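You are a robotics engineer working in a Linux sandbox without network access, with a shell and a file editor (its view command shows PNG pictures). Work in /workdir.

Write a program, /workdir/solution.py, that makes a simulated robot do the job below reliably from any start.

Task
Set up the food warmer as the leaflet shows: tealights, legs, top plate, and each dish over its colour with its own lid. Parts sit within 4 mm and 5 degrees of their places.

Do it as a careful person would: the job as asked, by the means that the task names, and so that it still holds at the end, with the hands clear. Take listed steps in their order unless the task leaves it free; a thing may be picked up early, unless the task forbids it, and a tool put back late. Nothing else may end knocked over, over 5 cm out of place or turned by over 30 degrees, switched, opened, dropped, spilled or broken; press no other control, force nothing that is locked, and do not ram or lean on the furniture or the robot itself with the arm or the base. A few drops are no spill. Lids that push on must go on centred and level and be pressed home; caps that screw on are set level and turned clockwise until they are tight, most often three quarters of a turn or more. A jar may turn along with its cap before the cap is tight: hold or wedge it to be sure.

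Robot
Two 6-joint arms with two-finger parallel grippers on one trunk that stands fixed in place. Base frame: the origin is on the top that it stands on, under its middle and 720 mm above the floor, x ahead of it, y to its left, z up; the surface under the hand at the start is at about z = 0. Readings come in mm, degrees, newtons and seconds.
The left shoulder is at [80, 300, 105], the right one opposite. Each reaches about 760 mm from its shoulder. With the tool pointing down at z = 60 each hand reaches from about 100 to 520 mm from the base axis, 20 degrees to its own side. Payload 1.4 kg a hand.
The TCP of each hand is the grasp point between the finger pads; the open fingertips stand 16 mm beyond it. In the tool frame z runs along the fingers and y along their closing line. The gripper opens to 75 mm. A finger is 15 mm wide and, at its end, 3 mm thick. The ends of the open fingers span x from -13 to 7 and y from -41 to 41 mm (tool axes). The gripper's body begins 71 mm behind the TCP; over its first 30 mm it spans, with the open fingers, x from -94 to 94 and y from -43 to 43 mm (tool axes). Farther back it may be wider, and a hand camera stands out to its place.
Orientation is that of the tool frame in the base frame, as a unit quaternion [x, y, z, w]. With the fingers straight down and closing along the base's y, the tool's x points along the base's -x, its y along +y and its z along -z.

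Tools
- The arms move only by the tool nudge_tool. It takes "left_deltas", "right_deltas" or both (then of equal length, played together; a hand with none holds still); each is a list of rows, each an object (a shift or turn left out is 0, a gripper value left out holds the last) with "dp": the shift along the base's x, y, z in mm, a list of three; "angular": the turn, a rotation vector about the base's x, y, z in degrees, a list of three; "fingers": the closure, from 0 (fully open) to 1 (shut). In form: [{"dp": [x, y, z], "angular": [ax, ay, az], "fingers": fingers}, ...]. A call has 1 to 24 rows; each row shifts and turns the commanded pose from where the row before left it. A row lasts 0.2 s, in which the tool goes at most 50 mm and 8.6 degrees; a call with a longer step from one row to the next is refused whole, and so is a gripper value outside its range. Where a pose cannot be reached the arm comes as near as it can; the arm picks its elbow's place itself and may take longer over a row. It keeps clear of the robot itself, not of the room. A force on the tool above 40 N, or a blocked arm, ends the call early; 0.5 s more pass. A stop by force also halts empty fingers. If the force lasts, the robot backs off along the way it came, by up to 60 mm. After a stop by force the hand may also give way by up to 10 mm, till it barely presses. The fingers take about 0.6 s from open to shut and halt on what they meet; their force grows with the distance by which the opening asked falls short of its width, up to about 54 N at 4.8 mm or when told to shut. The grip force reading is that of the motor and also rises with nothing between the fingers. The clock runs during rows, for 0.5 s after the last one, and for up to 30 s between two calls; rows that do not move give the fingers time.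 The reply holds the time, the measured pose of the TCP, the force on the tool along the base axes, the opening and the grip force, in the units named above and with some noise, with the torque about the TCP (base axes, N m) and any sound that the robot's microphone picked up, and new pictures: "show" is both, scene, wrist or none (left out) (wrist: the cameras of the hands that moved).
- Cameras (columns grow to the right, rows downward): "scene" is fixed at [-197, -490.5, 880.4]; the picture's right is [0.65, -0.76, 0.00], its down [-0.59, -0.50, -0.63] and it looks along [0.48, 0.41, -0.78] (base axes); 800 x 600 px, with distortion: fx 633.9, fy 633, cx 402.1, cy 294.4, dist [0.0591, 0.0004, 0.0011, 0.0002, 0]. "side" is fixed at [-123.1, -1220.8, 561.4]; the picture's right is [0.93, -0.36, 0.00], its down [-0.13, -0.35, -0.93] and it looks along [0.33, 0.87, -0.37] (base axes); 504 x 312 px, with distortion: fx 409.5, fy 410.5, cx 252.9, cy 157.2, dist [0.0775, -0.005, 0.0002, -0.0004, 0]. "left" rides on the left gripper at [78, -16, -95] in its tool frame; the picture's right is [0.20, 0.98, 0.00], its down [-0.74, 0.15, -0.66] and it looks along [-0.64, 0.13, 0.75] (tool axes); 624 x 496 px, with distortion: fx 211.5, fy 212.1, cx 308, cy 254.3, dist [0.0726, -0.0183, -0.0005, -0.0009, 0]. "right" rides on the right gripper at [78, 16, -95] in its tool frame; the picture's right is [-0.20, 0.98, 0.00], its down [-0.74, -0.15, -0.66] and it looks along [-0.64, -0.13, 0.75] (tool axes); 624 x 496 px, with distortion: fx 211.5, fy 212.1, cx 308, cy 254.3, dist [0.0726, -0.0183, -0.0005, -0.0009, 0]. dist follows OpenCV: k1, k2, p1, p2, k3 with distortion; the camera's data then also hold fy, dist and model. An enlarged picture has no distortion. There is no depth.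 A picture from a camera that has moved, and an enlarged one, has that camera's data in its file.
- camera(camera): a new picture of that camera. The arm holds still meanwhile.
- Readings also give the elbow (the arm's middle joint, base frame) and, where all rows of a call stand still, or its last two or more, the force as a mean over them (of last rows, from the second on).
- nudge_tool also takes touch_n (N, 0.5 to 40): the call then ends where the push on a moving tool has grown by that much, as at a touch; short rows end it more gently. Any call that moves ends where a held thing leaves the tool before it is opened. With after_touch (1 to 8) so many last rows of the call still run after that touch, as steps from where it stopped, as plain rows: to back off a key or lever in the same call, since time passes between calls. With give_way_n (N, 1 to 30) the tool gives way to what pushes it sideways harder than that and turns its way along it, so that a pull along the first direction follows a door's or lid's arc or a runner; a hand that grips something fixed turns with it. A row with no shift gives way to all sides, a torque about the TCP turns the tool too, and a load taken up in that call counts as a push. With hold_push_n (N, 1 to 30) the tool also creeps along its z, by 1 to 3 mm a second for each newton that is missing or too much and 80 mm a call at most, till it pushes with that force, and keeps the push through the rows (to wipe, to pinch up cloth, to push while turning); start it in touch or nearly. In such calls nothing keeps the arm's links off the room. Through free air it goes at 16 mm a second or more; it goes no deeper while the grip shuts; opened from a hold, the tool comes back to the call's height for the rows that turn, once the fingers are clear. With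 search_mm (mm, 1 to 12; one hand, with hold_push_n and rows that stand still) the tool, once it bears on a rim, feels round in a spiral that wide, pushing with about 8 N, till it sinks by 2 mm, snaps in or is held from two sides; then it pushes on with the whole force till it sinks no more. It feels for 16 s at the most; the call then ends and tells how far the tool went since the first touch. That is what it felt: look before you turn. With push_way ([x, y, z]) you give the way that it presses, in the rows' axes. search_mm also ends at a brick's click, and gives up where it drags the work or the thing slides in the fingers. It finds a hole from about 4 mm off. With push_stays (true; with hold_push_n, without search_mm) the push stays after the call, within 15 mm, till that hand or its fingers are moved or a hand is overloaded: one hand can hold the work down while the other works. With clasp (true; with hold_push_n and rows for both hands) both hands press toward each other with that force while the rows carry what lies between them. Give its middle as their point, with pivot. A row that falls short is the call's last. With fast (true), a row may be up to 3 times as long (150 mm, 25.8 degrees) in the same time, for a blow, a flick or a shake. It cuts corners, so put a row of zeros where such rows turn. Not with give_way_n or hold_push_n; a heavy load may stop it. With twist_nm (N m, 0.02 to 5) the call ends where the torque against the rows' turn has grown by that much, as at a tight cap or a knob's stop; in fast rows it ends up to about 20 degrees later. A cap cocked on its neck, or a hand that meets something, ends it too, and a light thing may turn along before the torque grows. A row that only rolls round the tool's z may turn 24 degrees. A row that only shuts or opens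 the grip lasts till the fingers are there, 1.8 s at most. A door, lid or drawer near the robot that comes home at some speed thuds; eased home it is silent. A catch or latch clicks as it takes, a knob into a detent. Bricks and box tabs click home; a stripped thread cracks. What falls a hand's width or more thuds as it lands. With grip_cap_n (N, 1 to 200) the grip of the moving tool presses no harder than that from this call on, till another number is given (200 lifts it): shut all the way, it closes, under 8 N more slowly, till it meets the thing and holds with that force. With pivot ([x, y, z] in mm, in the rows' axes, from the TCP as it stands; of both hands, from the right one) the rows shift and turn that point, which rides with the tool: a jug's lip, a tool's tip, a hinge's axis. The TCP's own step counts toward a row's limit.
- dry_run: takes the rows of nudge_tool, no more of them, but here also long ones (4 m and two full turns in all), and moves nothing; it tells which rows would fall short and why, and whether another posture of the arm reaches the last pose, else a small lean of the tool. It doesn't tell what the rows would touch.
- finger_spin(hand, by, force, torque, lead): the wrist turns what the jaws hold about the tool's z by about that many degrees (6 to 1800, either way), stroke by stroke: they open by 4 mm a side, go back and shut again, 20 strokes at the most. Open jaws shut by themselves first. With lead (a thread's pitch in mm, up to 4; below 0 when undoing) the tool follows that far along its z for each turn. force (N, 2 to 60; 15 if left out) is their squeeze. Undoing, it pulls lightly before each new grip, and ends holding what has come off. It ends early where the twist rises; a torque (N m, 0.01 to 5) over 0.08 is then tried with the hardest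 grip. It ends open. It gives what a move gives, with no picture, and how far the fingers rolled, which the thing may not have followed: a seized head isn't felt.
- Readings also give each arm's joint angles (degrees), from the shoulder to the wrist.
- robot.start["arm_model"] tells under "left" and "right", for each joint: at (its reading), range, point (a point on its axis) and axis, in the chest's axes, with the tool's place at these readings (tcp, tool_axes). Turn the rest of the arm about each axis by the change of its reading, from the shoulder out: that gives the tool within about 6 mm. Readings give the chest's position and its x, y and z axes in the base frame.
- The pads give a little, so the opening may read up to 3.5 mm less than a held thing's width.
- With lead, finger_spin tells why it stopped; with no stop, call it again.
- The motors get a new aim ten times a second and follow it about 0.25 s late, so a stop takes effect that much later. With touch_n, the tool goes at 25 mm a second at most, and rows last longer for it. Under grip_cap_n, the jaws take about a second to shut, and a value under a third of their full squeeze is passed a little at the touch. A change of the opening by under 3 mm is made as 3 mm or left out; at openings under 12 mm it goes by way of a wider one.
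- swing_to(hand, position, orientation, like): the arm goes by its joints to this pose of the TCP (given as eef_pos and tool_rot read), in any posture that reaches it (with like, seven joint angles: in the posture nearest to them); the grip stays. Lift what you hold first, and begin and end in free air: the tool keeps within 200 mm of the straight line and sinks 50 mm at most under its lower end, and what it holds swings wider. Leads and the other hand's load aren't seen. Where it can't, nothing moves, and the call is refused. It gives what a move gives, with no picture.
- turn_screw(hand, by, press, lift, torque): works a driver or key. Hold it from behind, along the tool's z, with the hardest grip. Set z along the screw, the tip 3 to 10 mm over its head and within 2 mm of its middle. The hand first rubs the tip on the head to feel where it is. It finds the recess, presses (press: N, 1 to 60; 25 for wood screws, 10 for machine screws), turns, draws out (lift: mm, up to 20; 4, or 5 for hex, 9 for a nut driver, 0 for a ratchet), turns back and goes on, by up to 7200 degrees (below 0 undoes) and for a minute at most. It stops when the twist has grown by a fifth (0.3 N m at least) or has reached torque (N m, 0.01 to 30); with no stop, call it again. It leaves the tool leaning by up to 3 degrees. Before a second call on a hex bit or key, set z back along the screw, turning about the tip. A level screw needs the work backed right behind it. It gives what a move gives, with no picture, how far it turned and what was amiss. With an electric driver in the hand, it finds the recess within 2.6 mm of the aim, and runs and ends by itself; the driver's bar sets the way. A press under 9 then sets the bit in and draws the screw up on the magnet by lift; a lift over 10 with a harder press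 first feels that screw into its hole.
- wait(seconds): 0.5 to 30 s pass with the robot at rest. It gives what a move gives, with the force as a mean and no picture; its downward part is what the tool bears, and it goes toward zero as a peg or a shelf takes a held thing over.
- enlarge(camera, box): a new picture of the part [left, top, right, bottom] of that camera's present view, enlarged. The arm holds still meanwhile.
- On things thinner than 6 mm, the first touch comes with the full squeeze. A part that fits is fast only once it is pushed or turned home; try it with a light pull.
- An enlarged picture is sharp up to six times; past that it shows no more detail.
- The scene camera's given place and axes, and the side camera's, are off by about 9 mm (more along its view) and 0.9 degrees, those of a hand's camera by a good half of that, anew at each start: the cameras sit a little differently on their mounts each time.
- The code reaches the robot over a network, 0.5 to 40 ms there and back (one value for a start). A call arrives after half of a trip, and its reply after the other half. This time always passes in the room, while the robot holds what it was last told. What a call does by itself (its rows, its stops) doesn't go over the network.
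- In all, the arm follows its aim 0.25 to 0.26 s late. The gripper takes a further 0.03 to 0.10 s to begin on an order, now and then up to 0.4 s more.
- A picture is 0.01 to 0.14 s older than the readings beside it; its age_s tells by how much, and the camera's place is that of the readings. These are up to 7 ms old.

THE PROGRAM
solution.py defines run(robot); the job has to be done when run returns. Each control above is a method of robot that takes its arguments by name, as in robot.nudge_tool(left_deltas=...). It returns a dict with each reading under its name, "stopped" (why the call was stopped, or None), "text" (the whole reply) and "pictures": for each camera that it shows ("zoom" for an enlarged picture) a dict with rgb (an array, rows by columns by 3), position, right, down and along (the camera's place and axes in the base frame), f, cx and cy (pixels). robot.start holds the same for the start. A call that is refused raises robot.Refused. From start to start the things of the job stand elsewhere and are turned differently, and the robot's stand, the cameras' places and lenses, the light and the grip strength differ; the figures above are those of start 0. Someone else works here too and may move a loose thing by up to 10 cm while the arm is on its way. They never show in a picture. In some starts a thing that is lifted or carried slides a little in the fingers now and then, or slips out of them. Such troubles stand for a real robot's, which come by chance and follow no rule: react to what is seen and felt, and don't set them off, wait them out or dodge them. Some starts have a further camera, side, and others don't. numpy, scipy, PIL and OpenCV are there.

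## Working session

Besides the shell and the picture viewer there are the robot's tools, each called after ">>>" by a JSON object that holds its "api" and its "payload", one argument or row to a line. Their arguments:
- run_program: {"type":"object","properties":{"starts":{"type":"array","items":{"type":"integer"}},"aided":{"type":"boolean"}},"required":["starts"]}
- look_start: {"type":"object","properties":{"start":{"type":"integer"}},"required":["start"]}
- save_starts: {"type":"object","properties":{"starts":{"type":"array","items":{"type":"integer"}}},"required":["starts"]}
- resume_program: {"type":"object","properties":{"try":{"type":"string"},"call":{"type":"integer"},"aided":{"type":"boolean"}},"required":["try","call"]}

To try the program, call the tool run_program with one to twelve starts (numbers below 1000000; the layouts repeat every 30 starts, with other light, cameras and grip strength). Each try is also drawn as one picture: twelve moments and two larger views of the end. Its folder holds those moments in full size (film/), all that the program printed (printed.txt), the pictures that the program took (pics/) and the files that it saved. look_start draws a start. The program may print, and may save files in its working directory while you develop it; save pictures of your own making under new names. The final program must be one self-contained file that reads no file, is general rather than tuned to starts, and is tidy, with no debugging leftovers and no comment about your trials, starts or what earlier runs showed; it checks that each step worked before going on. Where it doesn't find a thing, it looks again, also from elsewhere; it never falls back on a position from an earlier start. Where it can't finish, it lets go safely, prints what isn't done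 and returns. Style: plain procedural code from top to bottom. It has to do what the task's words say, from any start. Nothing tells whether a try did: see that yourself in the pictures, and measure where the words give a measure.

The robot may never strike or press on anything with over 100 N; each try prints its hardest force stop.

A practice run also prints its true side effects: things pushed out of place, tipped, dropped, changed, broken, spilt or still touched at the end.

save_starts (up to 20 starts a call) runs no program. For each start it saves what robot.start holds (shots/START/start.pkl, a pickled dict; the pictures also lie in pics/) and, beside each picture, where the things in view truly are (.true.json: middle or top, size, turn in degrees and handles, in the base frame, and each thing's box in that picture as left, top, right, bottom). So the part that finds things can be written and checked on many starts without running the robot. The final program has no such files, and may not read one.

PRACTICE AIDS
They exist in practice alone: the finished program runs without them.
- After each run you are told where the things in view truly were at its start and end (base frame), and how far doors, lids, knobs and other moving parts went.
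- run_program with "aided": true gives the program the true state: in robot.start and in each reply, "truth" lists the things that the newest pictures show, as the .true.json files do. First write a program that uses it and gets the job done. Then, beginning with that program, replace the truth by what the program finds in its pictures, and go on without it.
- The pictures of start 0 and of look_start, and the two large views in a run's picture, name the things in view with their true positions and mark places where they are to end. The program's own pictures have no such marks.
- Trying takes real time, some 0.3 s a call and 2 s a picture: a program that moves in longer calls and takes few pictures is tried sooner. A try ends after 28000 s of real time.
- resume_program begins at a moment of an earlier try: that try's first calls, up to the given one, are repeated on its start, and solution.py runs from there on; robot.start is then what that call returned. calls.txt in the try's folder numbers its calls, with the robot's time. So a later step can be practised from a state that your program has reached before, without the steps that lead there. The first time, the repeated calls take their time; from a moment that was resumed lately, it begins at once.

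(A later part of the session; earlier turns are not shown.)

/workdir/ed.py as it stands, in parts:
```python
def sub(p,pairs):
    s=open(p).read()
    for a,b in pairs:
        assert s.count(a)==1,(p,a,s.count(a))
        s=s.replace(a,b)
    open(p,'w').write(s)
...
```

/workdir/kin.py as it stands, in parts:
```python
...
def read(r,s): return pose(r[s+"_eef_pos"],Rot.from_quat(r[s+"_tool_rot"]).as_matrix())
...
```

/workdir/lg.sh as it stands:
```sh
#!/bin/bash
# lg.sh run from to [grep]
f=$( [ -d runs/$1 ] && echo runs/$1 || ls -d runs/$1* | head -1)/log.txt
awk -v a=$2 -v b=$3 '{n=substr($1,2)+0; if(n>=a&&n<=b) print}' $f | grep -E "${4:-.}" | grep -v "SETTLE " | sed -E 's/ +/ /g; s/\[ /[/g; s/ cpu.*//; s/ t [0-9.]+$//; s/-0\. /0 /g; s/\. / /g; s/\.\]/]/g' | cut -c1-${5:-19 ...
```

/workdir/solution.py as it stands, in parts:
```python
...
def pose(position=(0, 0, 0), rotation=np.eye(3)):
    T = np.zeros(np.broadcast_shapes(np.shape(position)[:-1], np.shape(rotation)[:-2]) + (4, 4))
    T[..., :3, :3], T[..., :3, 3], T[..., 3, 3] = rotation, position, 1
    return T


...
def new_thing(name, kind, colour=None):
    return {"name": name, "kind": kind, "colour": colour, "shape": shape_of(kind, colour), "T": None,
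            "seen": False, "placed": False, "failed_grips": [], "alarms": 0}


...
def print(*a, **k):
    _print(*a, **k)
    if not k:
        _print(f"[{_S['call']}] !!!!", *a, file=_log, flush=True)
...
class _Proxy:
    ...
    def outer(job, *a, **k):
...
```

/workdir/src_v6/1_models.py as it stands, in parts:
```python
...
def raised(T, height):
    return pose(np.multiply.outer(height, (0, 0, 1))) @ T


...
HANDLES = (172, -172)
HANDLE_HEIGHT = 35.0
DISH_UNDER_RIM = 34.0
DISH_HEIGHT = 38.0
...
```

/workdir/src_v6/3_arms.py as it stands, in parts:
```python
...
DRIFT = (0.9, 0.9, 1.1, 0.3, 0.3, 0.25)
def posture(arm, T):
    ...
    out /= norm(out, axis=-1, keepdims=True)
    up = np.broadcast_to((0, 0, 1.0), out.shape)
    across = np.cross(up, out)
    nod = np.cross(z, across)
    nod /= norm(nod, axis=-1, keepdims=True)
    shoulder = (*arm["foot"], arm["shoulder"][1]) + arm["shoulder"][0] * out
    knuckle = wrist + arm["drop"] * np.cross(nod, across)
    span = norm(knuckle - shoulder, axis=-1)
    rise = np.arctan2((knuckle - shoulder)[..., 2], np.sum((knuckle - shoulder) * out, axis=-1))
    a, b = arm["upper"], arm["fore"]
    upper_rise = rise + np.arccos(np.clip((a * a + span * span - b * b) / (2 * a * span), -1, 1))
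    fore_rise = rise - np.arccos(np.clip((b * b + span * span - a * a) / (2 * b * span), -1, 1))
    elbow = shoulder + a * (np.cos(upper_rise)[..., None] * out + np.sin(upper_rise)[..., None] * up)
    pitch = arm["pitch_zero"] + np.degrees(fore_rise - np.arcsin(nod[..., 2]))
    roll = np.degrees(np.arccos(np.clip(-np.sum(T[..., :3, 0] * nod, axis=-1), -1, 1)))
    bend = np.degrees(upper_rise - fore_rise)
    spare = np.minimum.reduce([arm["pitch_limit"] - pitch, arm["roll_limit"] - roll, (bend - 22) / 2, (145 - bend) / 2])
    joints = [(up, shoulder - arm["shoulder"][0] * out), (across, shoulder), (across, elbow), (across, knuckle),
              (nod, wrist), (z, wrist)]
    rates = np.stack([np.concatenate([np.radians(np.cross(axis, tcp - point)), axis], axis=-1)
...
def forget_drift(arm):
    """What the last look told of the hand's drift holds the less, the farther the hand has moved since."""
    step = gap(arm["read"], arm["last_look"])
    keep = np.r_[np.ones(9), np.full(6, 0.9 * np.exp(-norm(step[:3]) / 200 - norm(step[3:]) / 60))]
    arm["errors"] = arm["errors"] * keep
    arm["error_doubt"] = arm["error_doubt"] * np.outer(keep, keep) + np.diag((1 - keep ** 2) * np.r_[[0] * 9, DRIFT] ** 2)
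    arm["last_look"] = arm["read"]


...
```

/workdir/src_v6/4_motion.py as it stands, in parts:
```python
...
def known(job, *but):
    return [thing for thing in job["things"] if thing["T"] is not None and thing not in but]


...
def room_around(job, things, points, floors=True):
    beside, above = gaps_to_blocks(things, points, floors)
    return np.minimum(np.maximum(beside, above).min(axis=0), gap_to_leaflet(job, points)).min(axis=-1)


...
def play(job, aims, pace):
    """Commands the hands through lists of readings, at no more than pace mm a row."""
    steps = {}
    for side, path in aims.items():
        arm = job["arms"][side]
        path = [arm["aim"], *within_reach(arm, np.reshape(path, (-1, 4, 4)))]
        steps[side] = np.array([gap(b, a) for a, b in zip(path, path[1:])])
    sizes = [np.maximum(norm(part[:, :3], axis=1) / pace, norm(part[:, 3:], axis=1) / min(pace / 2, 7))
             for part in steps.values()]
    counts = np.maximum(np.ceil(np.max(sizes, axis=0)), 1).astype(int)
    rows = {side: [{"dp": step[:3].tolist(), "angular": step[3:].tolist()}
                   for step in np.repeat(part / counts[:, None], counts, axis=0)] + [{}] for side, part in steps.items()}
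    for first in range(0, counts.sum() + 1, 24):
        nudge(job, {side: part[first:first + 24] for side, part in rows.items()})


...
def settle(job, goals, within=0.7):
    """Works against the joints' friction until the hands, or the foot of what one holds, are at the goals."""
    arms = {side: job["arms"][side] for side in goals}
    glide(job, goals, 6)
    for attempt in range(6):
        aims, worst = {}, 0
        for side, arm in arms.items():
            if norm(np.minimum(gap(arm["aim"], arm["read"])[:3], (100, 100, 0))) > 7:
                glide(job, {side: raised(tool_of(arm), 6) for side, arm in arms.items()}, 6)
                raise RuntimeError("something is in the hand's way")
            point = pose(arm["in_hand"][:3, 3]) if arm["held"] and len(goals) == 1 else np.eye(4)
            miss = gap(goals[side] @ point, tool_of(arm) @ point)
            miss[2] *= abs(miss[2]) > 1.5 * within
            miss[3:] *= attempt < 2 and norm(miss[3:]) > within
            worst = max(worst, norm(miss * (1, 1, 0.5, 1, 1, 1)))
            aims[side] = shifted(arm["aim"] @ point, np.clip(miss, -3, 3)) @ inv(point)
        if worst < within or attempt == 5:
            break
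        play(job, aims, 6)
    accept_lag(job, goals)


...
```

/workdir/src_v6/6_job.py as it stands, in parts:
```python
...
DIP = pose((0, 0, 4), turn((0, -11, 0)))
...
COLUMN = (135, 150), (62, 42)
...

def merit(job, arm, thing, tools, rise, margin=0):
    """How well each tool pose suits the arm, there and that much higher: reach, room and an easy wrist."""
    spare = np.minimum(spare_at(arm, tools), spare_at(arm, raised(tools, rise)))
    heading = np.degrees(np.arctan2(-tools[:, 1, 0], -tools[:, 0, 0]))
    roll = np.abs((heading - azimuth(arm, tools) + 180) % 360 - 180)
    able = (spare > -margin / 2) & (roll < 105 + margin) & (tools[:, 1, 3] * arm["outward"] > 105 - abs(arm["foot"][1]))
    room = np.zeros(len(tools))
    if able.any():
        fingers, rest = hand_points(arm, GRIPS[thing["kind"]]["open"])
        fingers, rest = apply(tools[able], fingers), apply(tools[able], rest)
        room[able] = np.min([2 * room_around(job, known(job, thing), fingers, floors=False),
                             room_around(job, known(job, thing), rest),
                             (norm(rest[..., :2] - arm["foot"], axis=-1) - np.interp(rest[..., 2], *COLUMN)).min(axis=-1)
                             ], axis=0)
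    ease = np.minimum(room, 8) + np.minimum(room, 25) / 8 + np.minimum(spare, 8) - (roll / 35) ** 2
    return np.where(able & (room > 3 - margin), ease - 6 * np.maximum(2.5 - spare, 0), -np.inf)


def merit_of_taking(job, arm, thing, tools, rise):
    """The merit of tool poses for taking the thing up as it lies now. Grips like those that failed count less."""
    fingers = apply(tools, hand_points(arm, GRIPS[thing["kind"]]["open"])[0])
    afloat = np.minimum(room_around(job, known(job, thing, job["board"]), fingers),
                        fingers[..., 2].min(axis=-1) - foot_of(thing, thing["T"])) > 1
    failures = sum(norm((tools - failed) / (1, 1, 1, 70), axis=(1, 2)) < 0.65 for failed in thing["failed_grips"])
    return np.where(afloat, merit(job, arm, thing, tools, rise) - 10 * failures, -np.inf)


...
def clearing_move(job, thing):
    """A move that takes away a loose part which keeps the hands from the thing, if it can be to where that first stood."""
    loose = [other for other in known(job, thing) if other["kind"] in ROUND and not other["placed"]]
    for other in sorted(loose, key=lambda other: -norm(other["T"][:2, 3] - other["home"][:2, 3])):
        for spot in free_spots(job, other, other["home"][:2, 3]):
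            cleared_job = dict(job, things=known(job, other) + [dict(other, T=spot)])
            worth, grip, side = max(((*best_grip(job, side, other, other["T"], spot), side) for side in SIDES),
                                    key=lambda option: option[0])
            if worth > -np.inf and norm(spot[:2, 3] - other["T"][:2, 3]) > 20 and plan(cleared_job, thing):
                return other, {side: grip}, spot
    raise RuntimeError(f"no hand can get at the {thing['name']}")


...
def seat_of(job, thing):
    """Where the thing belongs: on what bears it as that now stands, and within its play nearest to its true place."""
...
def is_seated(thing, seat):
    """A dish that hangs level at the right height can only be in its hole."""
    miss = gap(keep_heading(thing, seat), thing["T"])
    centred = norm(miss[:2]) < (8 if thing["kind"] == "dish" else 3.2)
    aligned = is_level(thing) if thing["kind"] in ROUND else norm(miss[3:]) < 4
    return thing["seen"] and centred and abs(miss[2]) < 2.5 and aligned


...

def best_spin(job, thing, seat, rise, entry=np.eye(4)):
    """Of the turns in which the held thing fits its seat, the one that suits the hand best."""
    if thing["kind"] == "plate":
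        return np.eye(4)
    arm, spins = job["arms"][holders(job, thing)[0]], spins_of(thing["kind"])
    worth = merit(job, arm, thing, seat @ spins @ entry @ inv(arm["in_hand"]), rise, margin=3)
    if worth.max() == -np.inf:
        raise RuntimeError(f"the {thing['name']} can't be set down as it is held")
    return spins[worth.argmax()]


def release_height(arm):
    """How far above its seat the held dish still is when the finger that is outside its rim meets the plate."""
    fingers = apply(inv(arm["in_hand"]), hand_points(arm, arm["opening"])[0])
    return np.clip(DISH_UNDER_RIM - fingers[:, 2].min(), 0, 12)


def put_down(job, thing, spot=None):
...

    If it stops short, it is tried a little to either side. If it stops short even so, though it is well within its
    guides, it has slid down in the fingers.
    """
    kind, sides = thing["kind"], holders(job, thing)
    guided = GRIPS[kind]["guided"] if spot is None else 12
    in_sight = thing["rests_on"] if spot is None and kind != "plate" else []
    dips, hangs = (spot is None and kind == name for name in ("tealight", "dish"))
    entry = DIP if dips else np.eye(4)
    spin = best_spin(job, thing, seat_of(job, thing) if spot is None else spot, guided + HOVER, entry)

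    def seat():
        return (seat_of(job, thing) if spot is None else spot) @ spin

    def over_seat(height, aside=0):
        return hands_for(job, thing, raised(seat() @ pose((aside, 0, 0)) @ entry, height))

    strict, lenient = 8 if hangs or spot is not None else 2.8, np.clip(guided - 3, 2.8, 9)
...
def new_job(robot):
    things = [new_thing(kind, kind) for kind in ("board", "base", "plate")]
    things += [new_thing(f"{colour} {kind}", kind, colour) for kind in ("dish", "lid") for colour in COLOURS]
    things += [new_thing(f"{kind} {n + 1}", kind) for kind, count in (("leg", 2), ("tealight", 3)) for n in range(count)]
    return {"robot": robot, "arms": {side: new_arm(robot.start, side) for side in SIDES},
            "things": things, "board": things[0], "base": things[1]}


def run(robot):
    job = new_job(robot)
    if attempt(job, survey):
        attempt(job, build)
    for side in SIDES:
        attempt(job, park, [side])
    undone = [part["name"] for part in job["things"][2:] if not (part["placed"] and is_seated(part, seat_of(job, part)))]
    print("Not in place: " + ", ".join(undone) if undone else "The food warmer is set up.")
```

```bash
cd /workdir && for s in 52 70; do n=$(grep -m1 "in the hand's way" runs/029_start$s/log.txt | sed -E 's/\[([0-9]+)\].*/\1/'); ./lg.sh 029_start$s $((n-9)) $((n+1)) . 200; echo; done; grep -c "PUT_DOWN tealight . seat" runs/029*/log.txt | tr '\n' ' '; grep -c "PUT_DOWN leg . seat" runs/029*/log.txt | tr '\n' ' '
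```

```text
[85] .r n24 cmd [-19 -146.9 67.2 4.8 8.9 -15 ] got [-19.9 -145.8 67 4.4 8.9 -14.9] at [216.1 -429.7 156.5] F [0 1.1 0.8] op 51.8 g 0.0
[86] .l n3 cmd [0 0 0 0 0 0] got [0 0.1 0 0 0 0 ] at [251 338.1 162.9] F [1 -0.7 0.4] op 52.2 g 0.1
[87] .l n24 cmd [152.5 -91 -29.6 -2.1 1.2 -78.2] got [151 -90.6 -26.8 -2.3 0.9 -78 ] at [402 247.5 136.1] F [-6 1.8 -4 ] op 52.2 g 0.0
[88] .l n18 cmd [75.5 -133.8 -26.9 0 -4.5 -57.8] got [76 -134.1 -26.9 -0.9 -3.9 -58 ] at [478 113.4 109.2] F [1.7 -1 1.7] op 52.2 g 0.1
[89] .l n6 cmd [1.5 -0.3 -33.2 2.2 4.5 0.1] got [0.4 -0.5 -32.8 2.1 4.4 0 ] at [478.4 112.9 76.4] F [3.2 -2.5 1.9] op 52.2 g 0.0
[90] locate cam change [0.8 -1.8 0.1 0 -0.2 0.3] board:12/0.58 base:5/1.00 plate:27/0.82 reddish:4/0.78 yellowdish:36/0.71 leg2:25/0.58 tealight3:22/1.00
[90] look tealight 3 [477.6 104.9 8 ] yaw 0.0 tilt 0.0 change [0.2 1.1 0 0 0 0 ] TRUE [473.0, 112.0] foot 8.0 yaw -90.0 tilt 0
[91] .l n3 cmd [-0.6 2.8 -6.9 0.2 0 -0.3] got [-0.5 1.8 -10.4 0.6 0.4 -0.4] at [477.9 114.7 66 ] F [0.6 -0.5 -0.1] op 52.2 g 0.1
[92] .l n2 cmd [1 1.2 3 0 0 0 ] got [0.3 1 1.7 0 0 -0.1] at [478.2 115.7 67.7] F [-0.1 0 -0.3] op 52.2 g 0.1
[92] settled [0.7 0.2 1.5 -0.2 -0.3 0.3]
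[93] .l n8 cmd [0.7 0.2 -36.5 -0.2 -0.3 0.3] got [3 -1.6 -30 -0.4 -0.7 0.4] at [481.2 114.1 37.7] F [5.5 -3.1 1.6] op 52.2 g 0.1
[94] .l n4 cmd [2.3 -1.8 12.5 -0.2 -0.4 0.1] got [0.7 -0.1 7 0.1 0 0.3] at [481.9 114 44.7] F [-7.7 3.9 -1.8] op 52.2 g 0.1
[94] !!!! Setback: something is in the hand's way.
[94] MOVE_ON tealight 3
[94] PICK tealight 3 left at [478 107 32.8] lean 12 roll -77
[95] .l n3 cmd [0 0 0 0 0 0] got [1.1 0.5 1.4 -0.2 -0.2 0 ] at [483 114.5 46.1] F [0.6 -0.4 -0.4] op 52.2 g 0.1

[161] .l n19 cmd [-124.7 -174.8 -12.2 -1.7 -4.5 -70.7] got [-122.9 -174 -11.3 -1.8 -4.7 -70.9] at [244.3 -86.8 61.9] F [-0.5 1.6 -0.3] op 36.5 g 13.7
[162] locate cam change [1.2 0.1 -3.9 0.6 -0.3 0.1] board:47/0.94 base:94/0.98 plate:95/0.70
[162] refit tealight 1 slack 0.7/1.1 support 0.93 change [-0.9 1 -1.1 1.1 0.7 -0.1]
[162] look base [253.5 -190.6 8 ] yaw 0.4 tilt 0.1 change [-0.1 -0.5 0 0 0 -0.2] TRUE [241.0, -190.0] foot 8.0 yaw -90.0 tilt 0
[162] look tealight 1 [253.5 -90.1 36.7] yaw -65.6 tilt 9.0 change [-0.1 2.2 -7.2 2.1 1 -0.2] TRUE [241.0, -89.0] foot 32.0 yaw 106.0 tilt 9
[163] .l n2 cmd [-1 -1.9 0 -1.8 -0.8 0 ] got [-0.4 -1.5 -6 -1 -0.4 -0.2] at [243.9 -88.3 55.9] F [0.4 -1.3 0 ] op 36.5 g 13.0
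[164] .l n2 cmd [-0.4 -0.7 3 0 0 0 ] got [-0.8 -0.8 1.7 -0.2 0 -0.2] at [243.1 -89.1 57.6] F [0.3 0 -1.6] op 36.5 g 13.2
[165] .l n2 cmd [0.4 0.2 3 0 0 0 ] got [0.4 -0.3 2.6 0 0 0 ] at [243.5 -89.4 60.2] F [0.8 -0.4 -1.1] op 36.5 g 13.3
[165] settled [-0.2 0.7 1.7 -0.7 -0.3 0.3]
[166] locate cam change [0.2 0.1 -0.8 0.1 -0.1 0 ] board:46/0.96 base:95/1.00 plate:92/0.84
[166] refit tealight 1 slack 0.7/1.2 support 0.96 change [-0.4 0.1 -0.4 0.2 0.2 -0.1]
[166] look base [253.4 -190.6 8 ] yaw 0.4 tilt 0.1 change [-0.1 0 0 0 0 0 ] TRUE [241.0, -190.0] foot 8.0 yaw -90.0 tilt 0
[166] look tealight 1 [252.6 -92.9 34.4] yaw -66.0 tilt 9.9 change [-0.3 0.2 -0.8 0.3 0.1 -0.1] TRUE [241.0, -92.0] foot 29.0 yaw 105.0 tilt 10
[167] .l n2 cmd [0 0.7 -1.6 -1 -0.5 0.4] got [-0.6 1.4 2.1 -1.1 -0.6 0.5] at [242.9 -88 62.3] F [1.3 -1.9 0.5] op 36.5 g 13.1
[168] .l n2 cmd [0.5 -0.6 -3 0 0 0 ] got [0.1 -0.3 -0.2 0 0 0.1] at [243 -88.3 62.1] F [0.2 0.5 0.5] op 36.5 g 13.4
[169] .l n2 cmd [0.4 -0.3 -3 0 0 0 ] got [0.8 -2.3 -0.4 -0.5 -0.2 0 ] at [243.8 -90.6 61.7] F [0.3 -0.7 0.8] op 36.5 g 13.3
[170] .l n4 cmd [-0.6 -1 15.1 -0.7 -0.3 0.2] got [-0.7 1.5 6.9 0.2 0 -0.1] at [243.1 -89.1 68.6] F [0.6 0.2 -1 ] op 36.5 g 13.0
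[170] !!!! Setback: something is in the hand's way.
[170] PUT_DOWN tealight 1 spot [221.9 49.9 8 ] yaw 90.0 tilt 0.0
[171] .l n13 cmd [-29 140.4 -2.9 10.5 5.4 5.3] got [-29.7 137.8 0.2 10 5 5.5] at [213.4 48.7 68.8] F [1.3 -2 0.5] op 36.5 g 13.2

runs/029_start52/log.txt:3 runs/029_start63/log.txt:3 runs/029_start64/log.txt:3 runs/029_start65/log.txt:3 runs/029_start66/log.txt:3 runs/029_start67/log.txt:3 runs/029_start68/log.txt:3 runs/029_start69/log.txt:3 runs/029_start70/log.txt:4 runs/029_start71/log.txt:3 runs/029_start72/log.txt:3 runs/029_start73/log.txt:3 runs/029_start52/log.txt:2 runs/029_start63/log.txt:2 runs/029_start64/log.txt:2 runs/029_start65/log.txt:2 runs/029_start66/log.txt:2 runs/029_start67/log.txt:2 runs/029_start68/log.txt:2 runs/029_start69/log.txt:2 runs/029_start70/log.txt:2 runs/029_start71/log.txt:2 runs/029_start72/log.txt:2 runs/029_start73/log.txt:2 
```

```bash
cd /workdir && for d in runs/02[0-9]_*; do p=$(grep -h "Setback" $d/printed.txt | sed 's/Setback: //' | sort | uniq -c | awk '{$1=$1};1' | tr '\n' ';'); [ -n "$p" ] && echo "${d#runs/} $(tail -1 $d/printed.txt | cut -c1-12) | $p" ; done | grep -v "^02[678]" | cut -c1-260; ls -d runs/02[0-59]_* | wc -l; awk 'length>120{print FILENAME":"FNR": "length}' src/[0-9]*.py
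```

```text
020_start17 The food war | 1 the green lid slipped out of the right hand.;1 the red dish slipped out of the right hand.;
020_start25 The food war | 6 something is in the hand's way.;4 the leg 1 won't go in.;
022_start31 Not in place | 1 giving up on the leg 2.;11 no hand can get at the leg 2.;
022_start32 The food war | 1 something is in the hand's way.;
022_start37 The food war | 2 the yellow dish slipped out of the right hand.;
022_start38 The food war | 1 the tealight 2 has been moved.;
022_start39 Not in place | 1 giving up on the green dish.;10 the green dish is nowhere to be seen.;1 the green dish slipped out of the right hand.;
022_start42 Not in place | 1 giving up on the tealight 3.;3 the fingers missed the tealight 3.;5 the tealight 3 has been moved.;
023_start17 The food war | 1 the plate slipped out of the right hand.;1 the red dish slid in the fingers and has been put back.;
023_start26 The food war | 1 the green lid slipped out of the right hand.;
023_start31 Not in place | 1 giving up on the plate.;12 something is in the hand's way.;1 the leg 2 slid in the fingers and has been put back.;
023_start37 The food war | 1 the tealight 3 has been moved.;1 the yellow lid slipped out of the right hand.;
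023_start39 The food war | 1 the leg 1 has shifted in the fingers.;1 the leg 1 isn't where it was.;
024_start31 The food war | 1 the tealight 2 isn't where it was.;
024_start44 The food war | 2 something is in the hand's way.;
024_start45 The food war | 1 the yellow lid isn't where it was.;
024_start49 The food war | 1 the leg 1 slid in the fingers and has been put back.;1 the plate slid in the fingers and has been put back.;2 the yellow dish slipped out of the right hand.;
024_start50 The food war | 1 the tealight 3 has been moved.;
024_start51 The food war | 1 the leg 2 slid in the fingers and has been put back.;
024_start52 The food war | 1 the leg 1 has shifted in the fingers.;1 the leg 1 isn't where it was.;1 the red dish slipped out of the right hand.;
024_start53 The food war | 1 the red lid slipped out of the right hand.;
025_start52 Not in place | 1 giving up on the leg 1.;2 no hand can get at the leg 1.;1 something has been moved near the leg 1.;2 something is in the hand's way.;1 the leg 1 has been moved.;1 the leg 1 slid in the fingers and has been put back.;
025_start55 The food war | 1 the yellow dish has been moved.;
025_start56 The food war | 1 the tealight 3 isn't where it was.;
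025_start60 The food war | 1 the tealight 2 isn't where it was.;
025_start61 The food war | 1 the green lid slipped out of the right hand.;
025_start62 The food war | 1 the leg 2 slid in the fingers and has been put back.;
025_start63 Not in place | 1 giving up on the tealight 2.;
029_start52 The food war | 1 something is in the hand's way.;1 the plate slid in the fingers and has been put back.;1 the plate slipped out of the right hand.;
029_start66 The food war | 1 the tealight 3 has been moved.;
029_start70 The food war | 1 something is in the hand's way.;
69
src/3_arms.py:88: 122
src/4_motion.py:190: 121
src/6_job.py:69: 121
src/6_job.py:185: 123
src/6_job.py:497: 121
src/6_job.py:508: 121
```

```bash
cd /workdir && cat > tmp/e51.py <<'E'
from ed import *
sub("src/3_arms.py", [("""    arm["errors"] = arm["errors"] * keep
    arm["error_doubt"] = arm["error_doubt"] * np.outer(keep, keep) + np.diag((1 - keep ** 2) * np.r_[[0] * 9, DRIFT] ** 2)
""", """    fresh = np.diag((1 - keep ** 2) * np.r_[np.zeros(9), DRIFT] ** 2)
    arm["errors"] = arm["errors"] * keep
    arm["error_doubt"] = arm["error_doubt"] * np.outer(keep, keep) + fresh
""")])
sub("src/4_motion.py", [("""    rows = {side: [{"dp": step[:3].tolist(), "angular": step[3:].tolist()}
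                   for step in np.repeat(part / counts[:, None], counts, axis=0)] + [{}] for side, part in steps.items()}
""", """    rows = {side: [{"dp": step[:3].tolist(), "angular": step[3:].tolist()}
                   for step in np.repeat(part / counts[:, None], counts, axis=0)] + [{}]
            for side, part in steps.items()}
"""),
("(100, 100, 0))) > 7:", "(100, 100, 0))) > 9.5:")])
sub("src/6_job.py", [("""        room[able] = np.min([2 * room_around(job, known(job, thing), fingers, floors=False),
                             room_around(job, known(job, thing), rest),
                             (norm(rest[..., :2] - arm["foot"], axis=-1) - np.interp(rest[..., 2], *COLUMN)).min(axis=-1)
                             ], axis=0)
""", """        off_column = norm(rest[..., :2] - arm["foot"], axis=-1) - np.interp(rest[..., 2], *COLUMN)
        room[able] = np.min([2 * room_around(job, known(job, thing), fingers, floors=False),
                             room_around(job, known(job, thing), rest), off_column.min(axis=-1)], axis=0)
"""),
('''"""A move that takes away a loose part which keeps the hands from the thing, if it can be to where that first stood."""''',
 '''"""A move that takes away a loose part which keeps the hands from the thing, at best to where it first stood."""'''),
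("""    things += [new_thing(f"{kind} {n + 1}", kind) for kind, count in (("leg", 2), ("tealight", 3)) for n in range(count)]
""", """    things += [new_thing(f"leg {n}", "leg") for n in (1, 2)]
    things += [new_thing(f"tealight {n}", "tealight") for n in (1, 2, 3)]
"""),
("""    undone = [part["name"] for part in job["things"][2:] if not (part["placed"] and is_seated(part, seat_of(job, part)))]
""", """    parts = known_parts = job["things"][2:]
    undone = [part["name"] for part in parts if not (part["placed"] and is_seated(part, seat_of(job, part)))]
""".replace("parts = known_parts = ", "parts = ")),
("""def release_height(arm):""", '''def lead_of(arm):
    """A dish that is let go swings a little about the fingers, so it is held that far to the other side."""
    return pose((-arm["outward"] * inv(arm["in_hand"])[1, 3] * np.radians(1.6), 0, 0))


def release_height(arm):'''),
("""    entry = DIP if dips else np.eye(4)
    spin""", """    entry = DIP if dips else lead_of(job["arms"][sides[0]]) if hangs else np.eye(4)
    spin"""),
])
E
PYTHONPATH=. python3 tmp/e51.py && ./build.sh && python3 - <<'E'
import ast,collections
src=open('/workdir/solution.py').read();tree=ast.parse(src)
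names=collections.Counter(n.id for n in ast.walk(tree) if isinstance(n,ast.Name) and isinstance(n.ctx,ast.Load))
top=[n.name for n in tree.body if isinstance(n,ast.FunctionDef)]+[t.id for n in tree.body if isinstance(n,ast.Assign) for t in ast.walk(n.targets[0]) if isinstance(t,ast.Name)]
top+=[a.asname or a.name for n in tree.body if isinstance(n,(ast.Import,ast.ImportFrom)) for a in n.names]
print('unused top',[t for t in top if not names[t]])
for f in tree.body:
    if isinstance(f,ast.FunctionDef):
        ld={n.id for n in ast.walk(f) if isinstance(n,ast.Name) and isinstance(n.ctx,ast.Load)}
        st={n.id for n in ast.walk(f) if isinstance(n,ast.Name) and isinstance(n.ctx,ast.Store)}|{a.arg for a in f.args.args}
        if st-ld-{'_'}: print(f.name,'unused',st-ld-{'_'})
        if (st&set(top)): print(f.name,'shadows',st&set(top))
print(len(src.split('\n')),max(map(len,src.split('\n'))))
E
```

```text
unused top ['run', 'HANDLE_HEIGHT']
guesses unused {'score'}
posture shadows {'rise'}
settle shadows {'attempt'}
merit shadows {'rise'}
merit_of_taking shadows {'rise'}
best_spin shadows {'rise'}
1807 120
```

```bash
cd /workdir && cat > tmp/e52.py <<'E'
from ed import *
import re
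sub("src/1_models.py", [("HANDLE_HEIGHT = 35.0\n", "")])
s=open("src/3_arms.py").read()
s=s.replace("    rise = np.arctan2((knuckle","    slope = np.arctan2((knuckle").replace("upper_rise = rise +","upper_rise = slope +").replace("fore_rise = rise -","fore_rise = slope -")
open("src/3_arms.py","w").write(s)
sub("src/4_motion.py", [("for attempt in range(6):","for count in range(6):"),("miss[3:] *= attempt < 2","miss[3:] *= count < 2"),("or attempt == 5","or count == 5")])
sub("src/6_job.py", [("def merit(job, arm, thing, tools, rise, margin=0)","def merit(job, arm, thing, tools, climb, margin=0)"),
("raised(tools, rise)","raised(tools, climb)"),("def merit_of_taking(job, arm, thing, tools, rise)","def merit_of_taking(job, arm, thing, tools, climb)"),
("merit(job, arm, thing, tools, rise) - 10","merit(job, arm, thing, tools, climb) - 10"),
("def best_spin(job, thing, seat, rise, entry","def best_spin(job, thing, seat, climb, entry"),("""inv(arm["in_hand"]), rise, margin=3)""","""inv(arm["in_hand"]), climb, margin=3)""")])
E
PYTHONPATH=. python3 tmp/e52.py && ./build.sh && grep -n "\brise\b" solution.py; awk 'length>120' solution.py; python3 plan_test.py 1 3; cp -r src src_v7
```

```text
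1513:def rise(job, sides, height):
1523:        rise(job, sides, LIFT_OFF)
1562:    rise(job, grips, LIFT_OFF)
1592:    rise(job, sides, min(approach_height(thing["kind"]), 45))
True -3.4 -1.9 t1L t1R t2L t2R t3L l1L l1R l2L l2R ppLR rdR ydL ydR gdL gdR rlR ylR glR 395 37s 1 ['']
True -0.9 6.6 t1L t1R t2L t2R t3L l1L l1R l2L ppLR rdR ydL ydR gdL gdR rlR ylR glR 369 35s 1 ['']
True -0.2 1.5 t1L t1R t2L t2R t3L l1L l1R l2L ppLR rdR ydL ydR gdL gdR rlR ylR glR 369 34s 1 ['']
```

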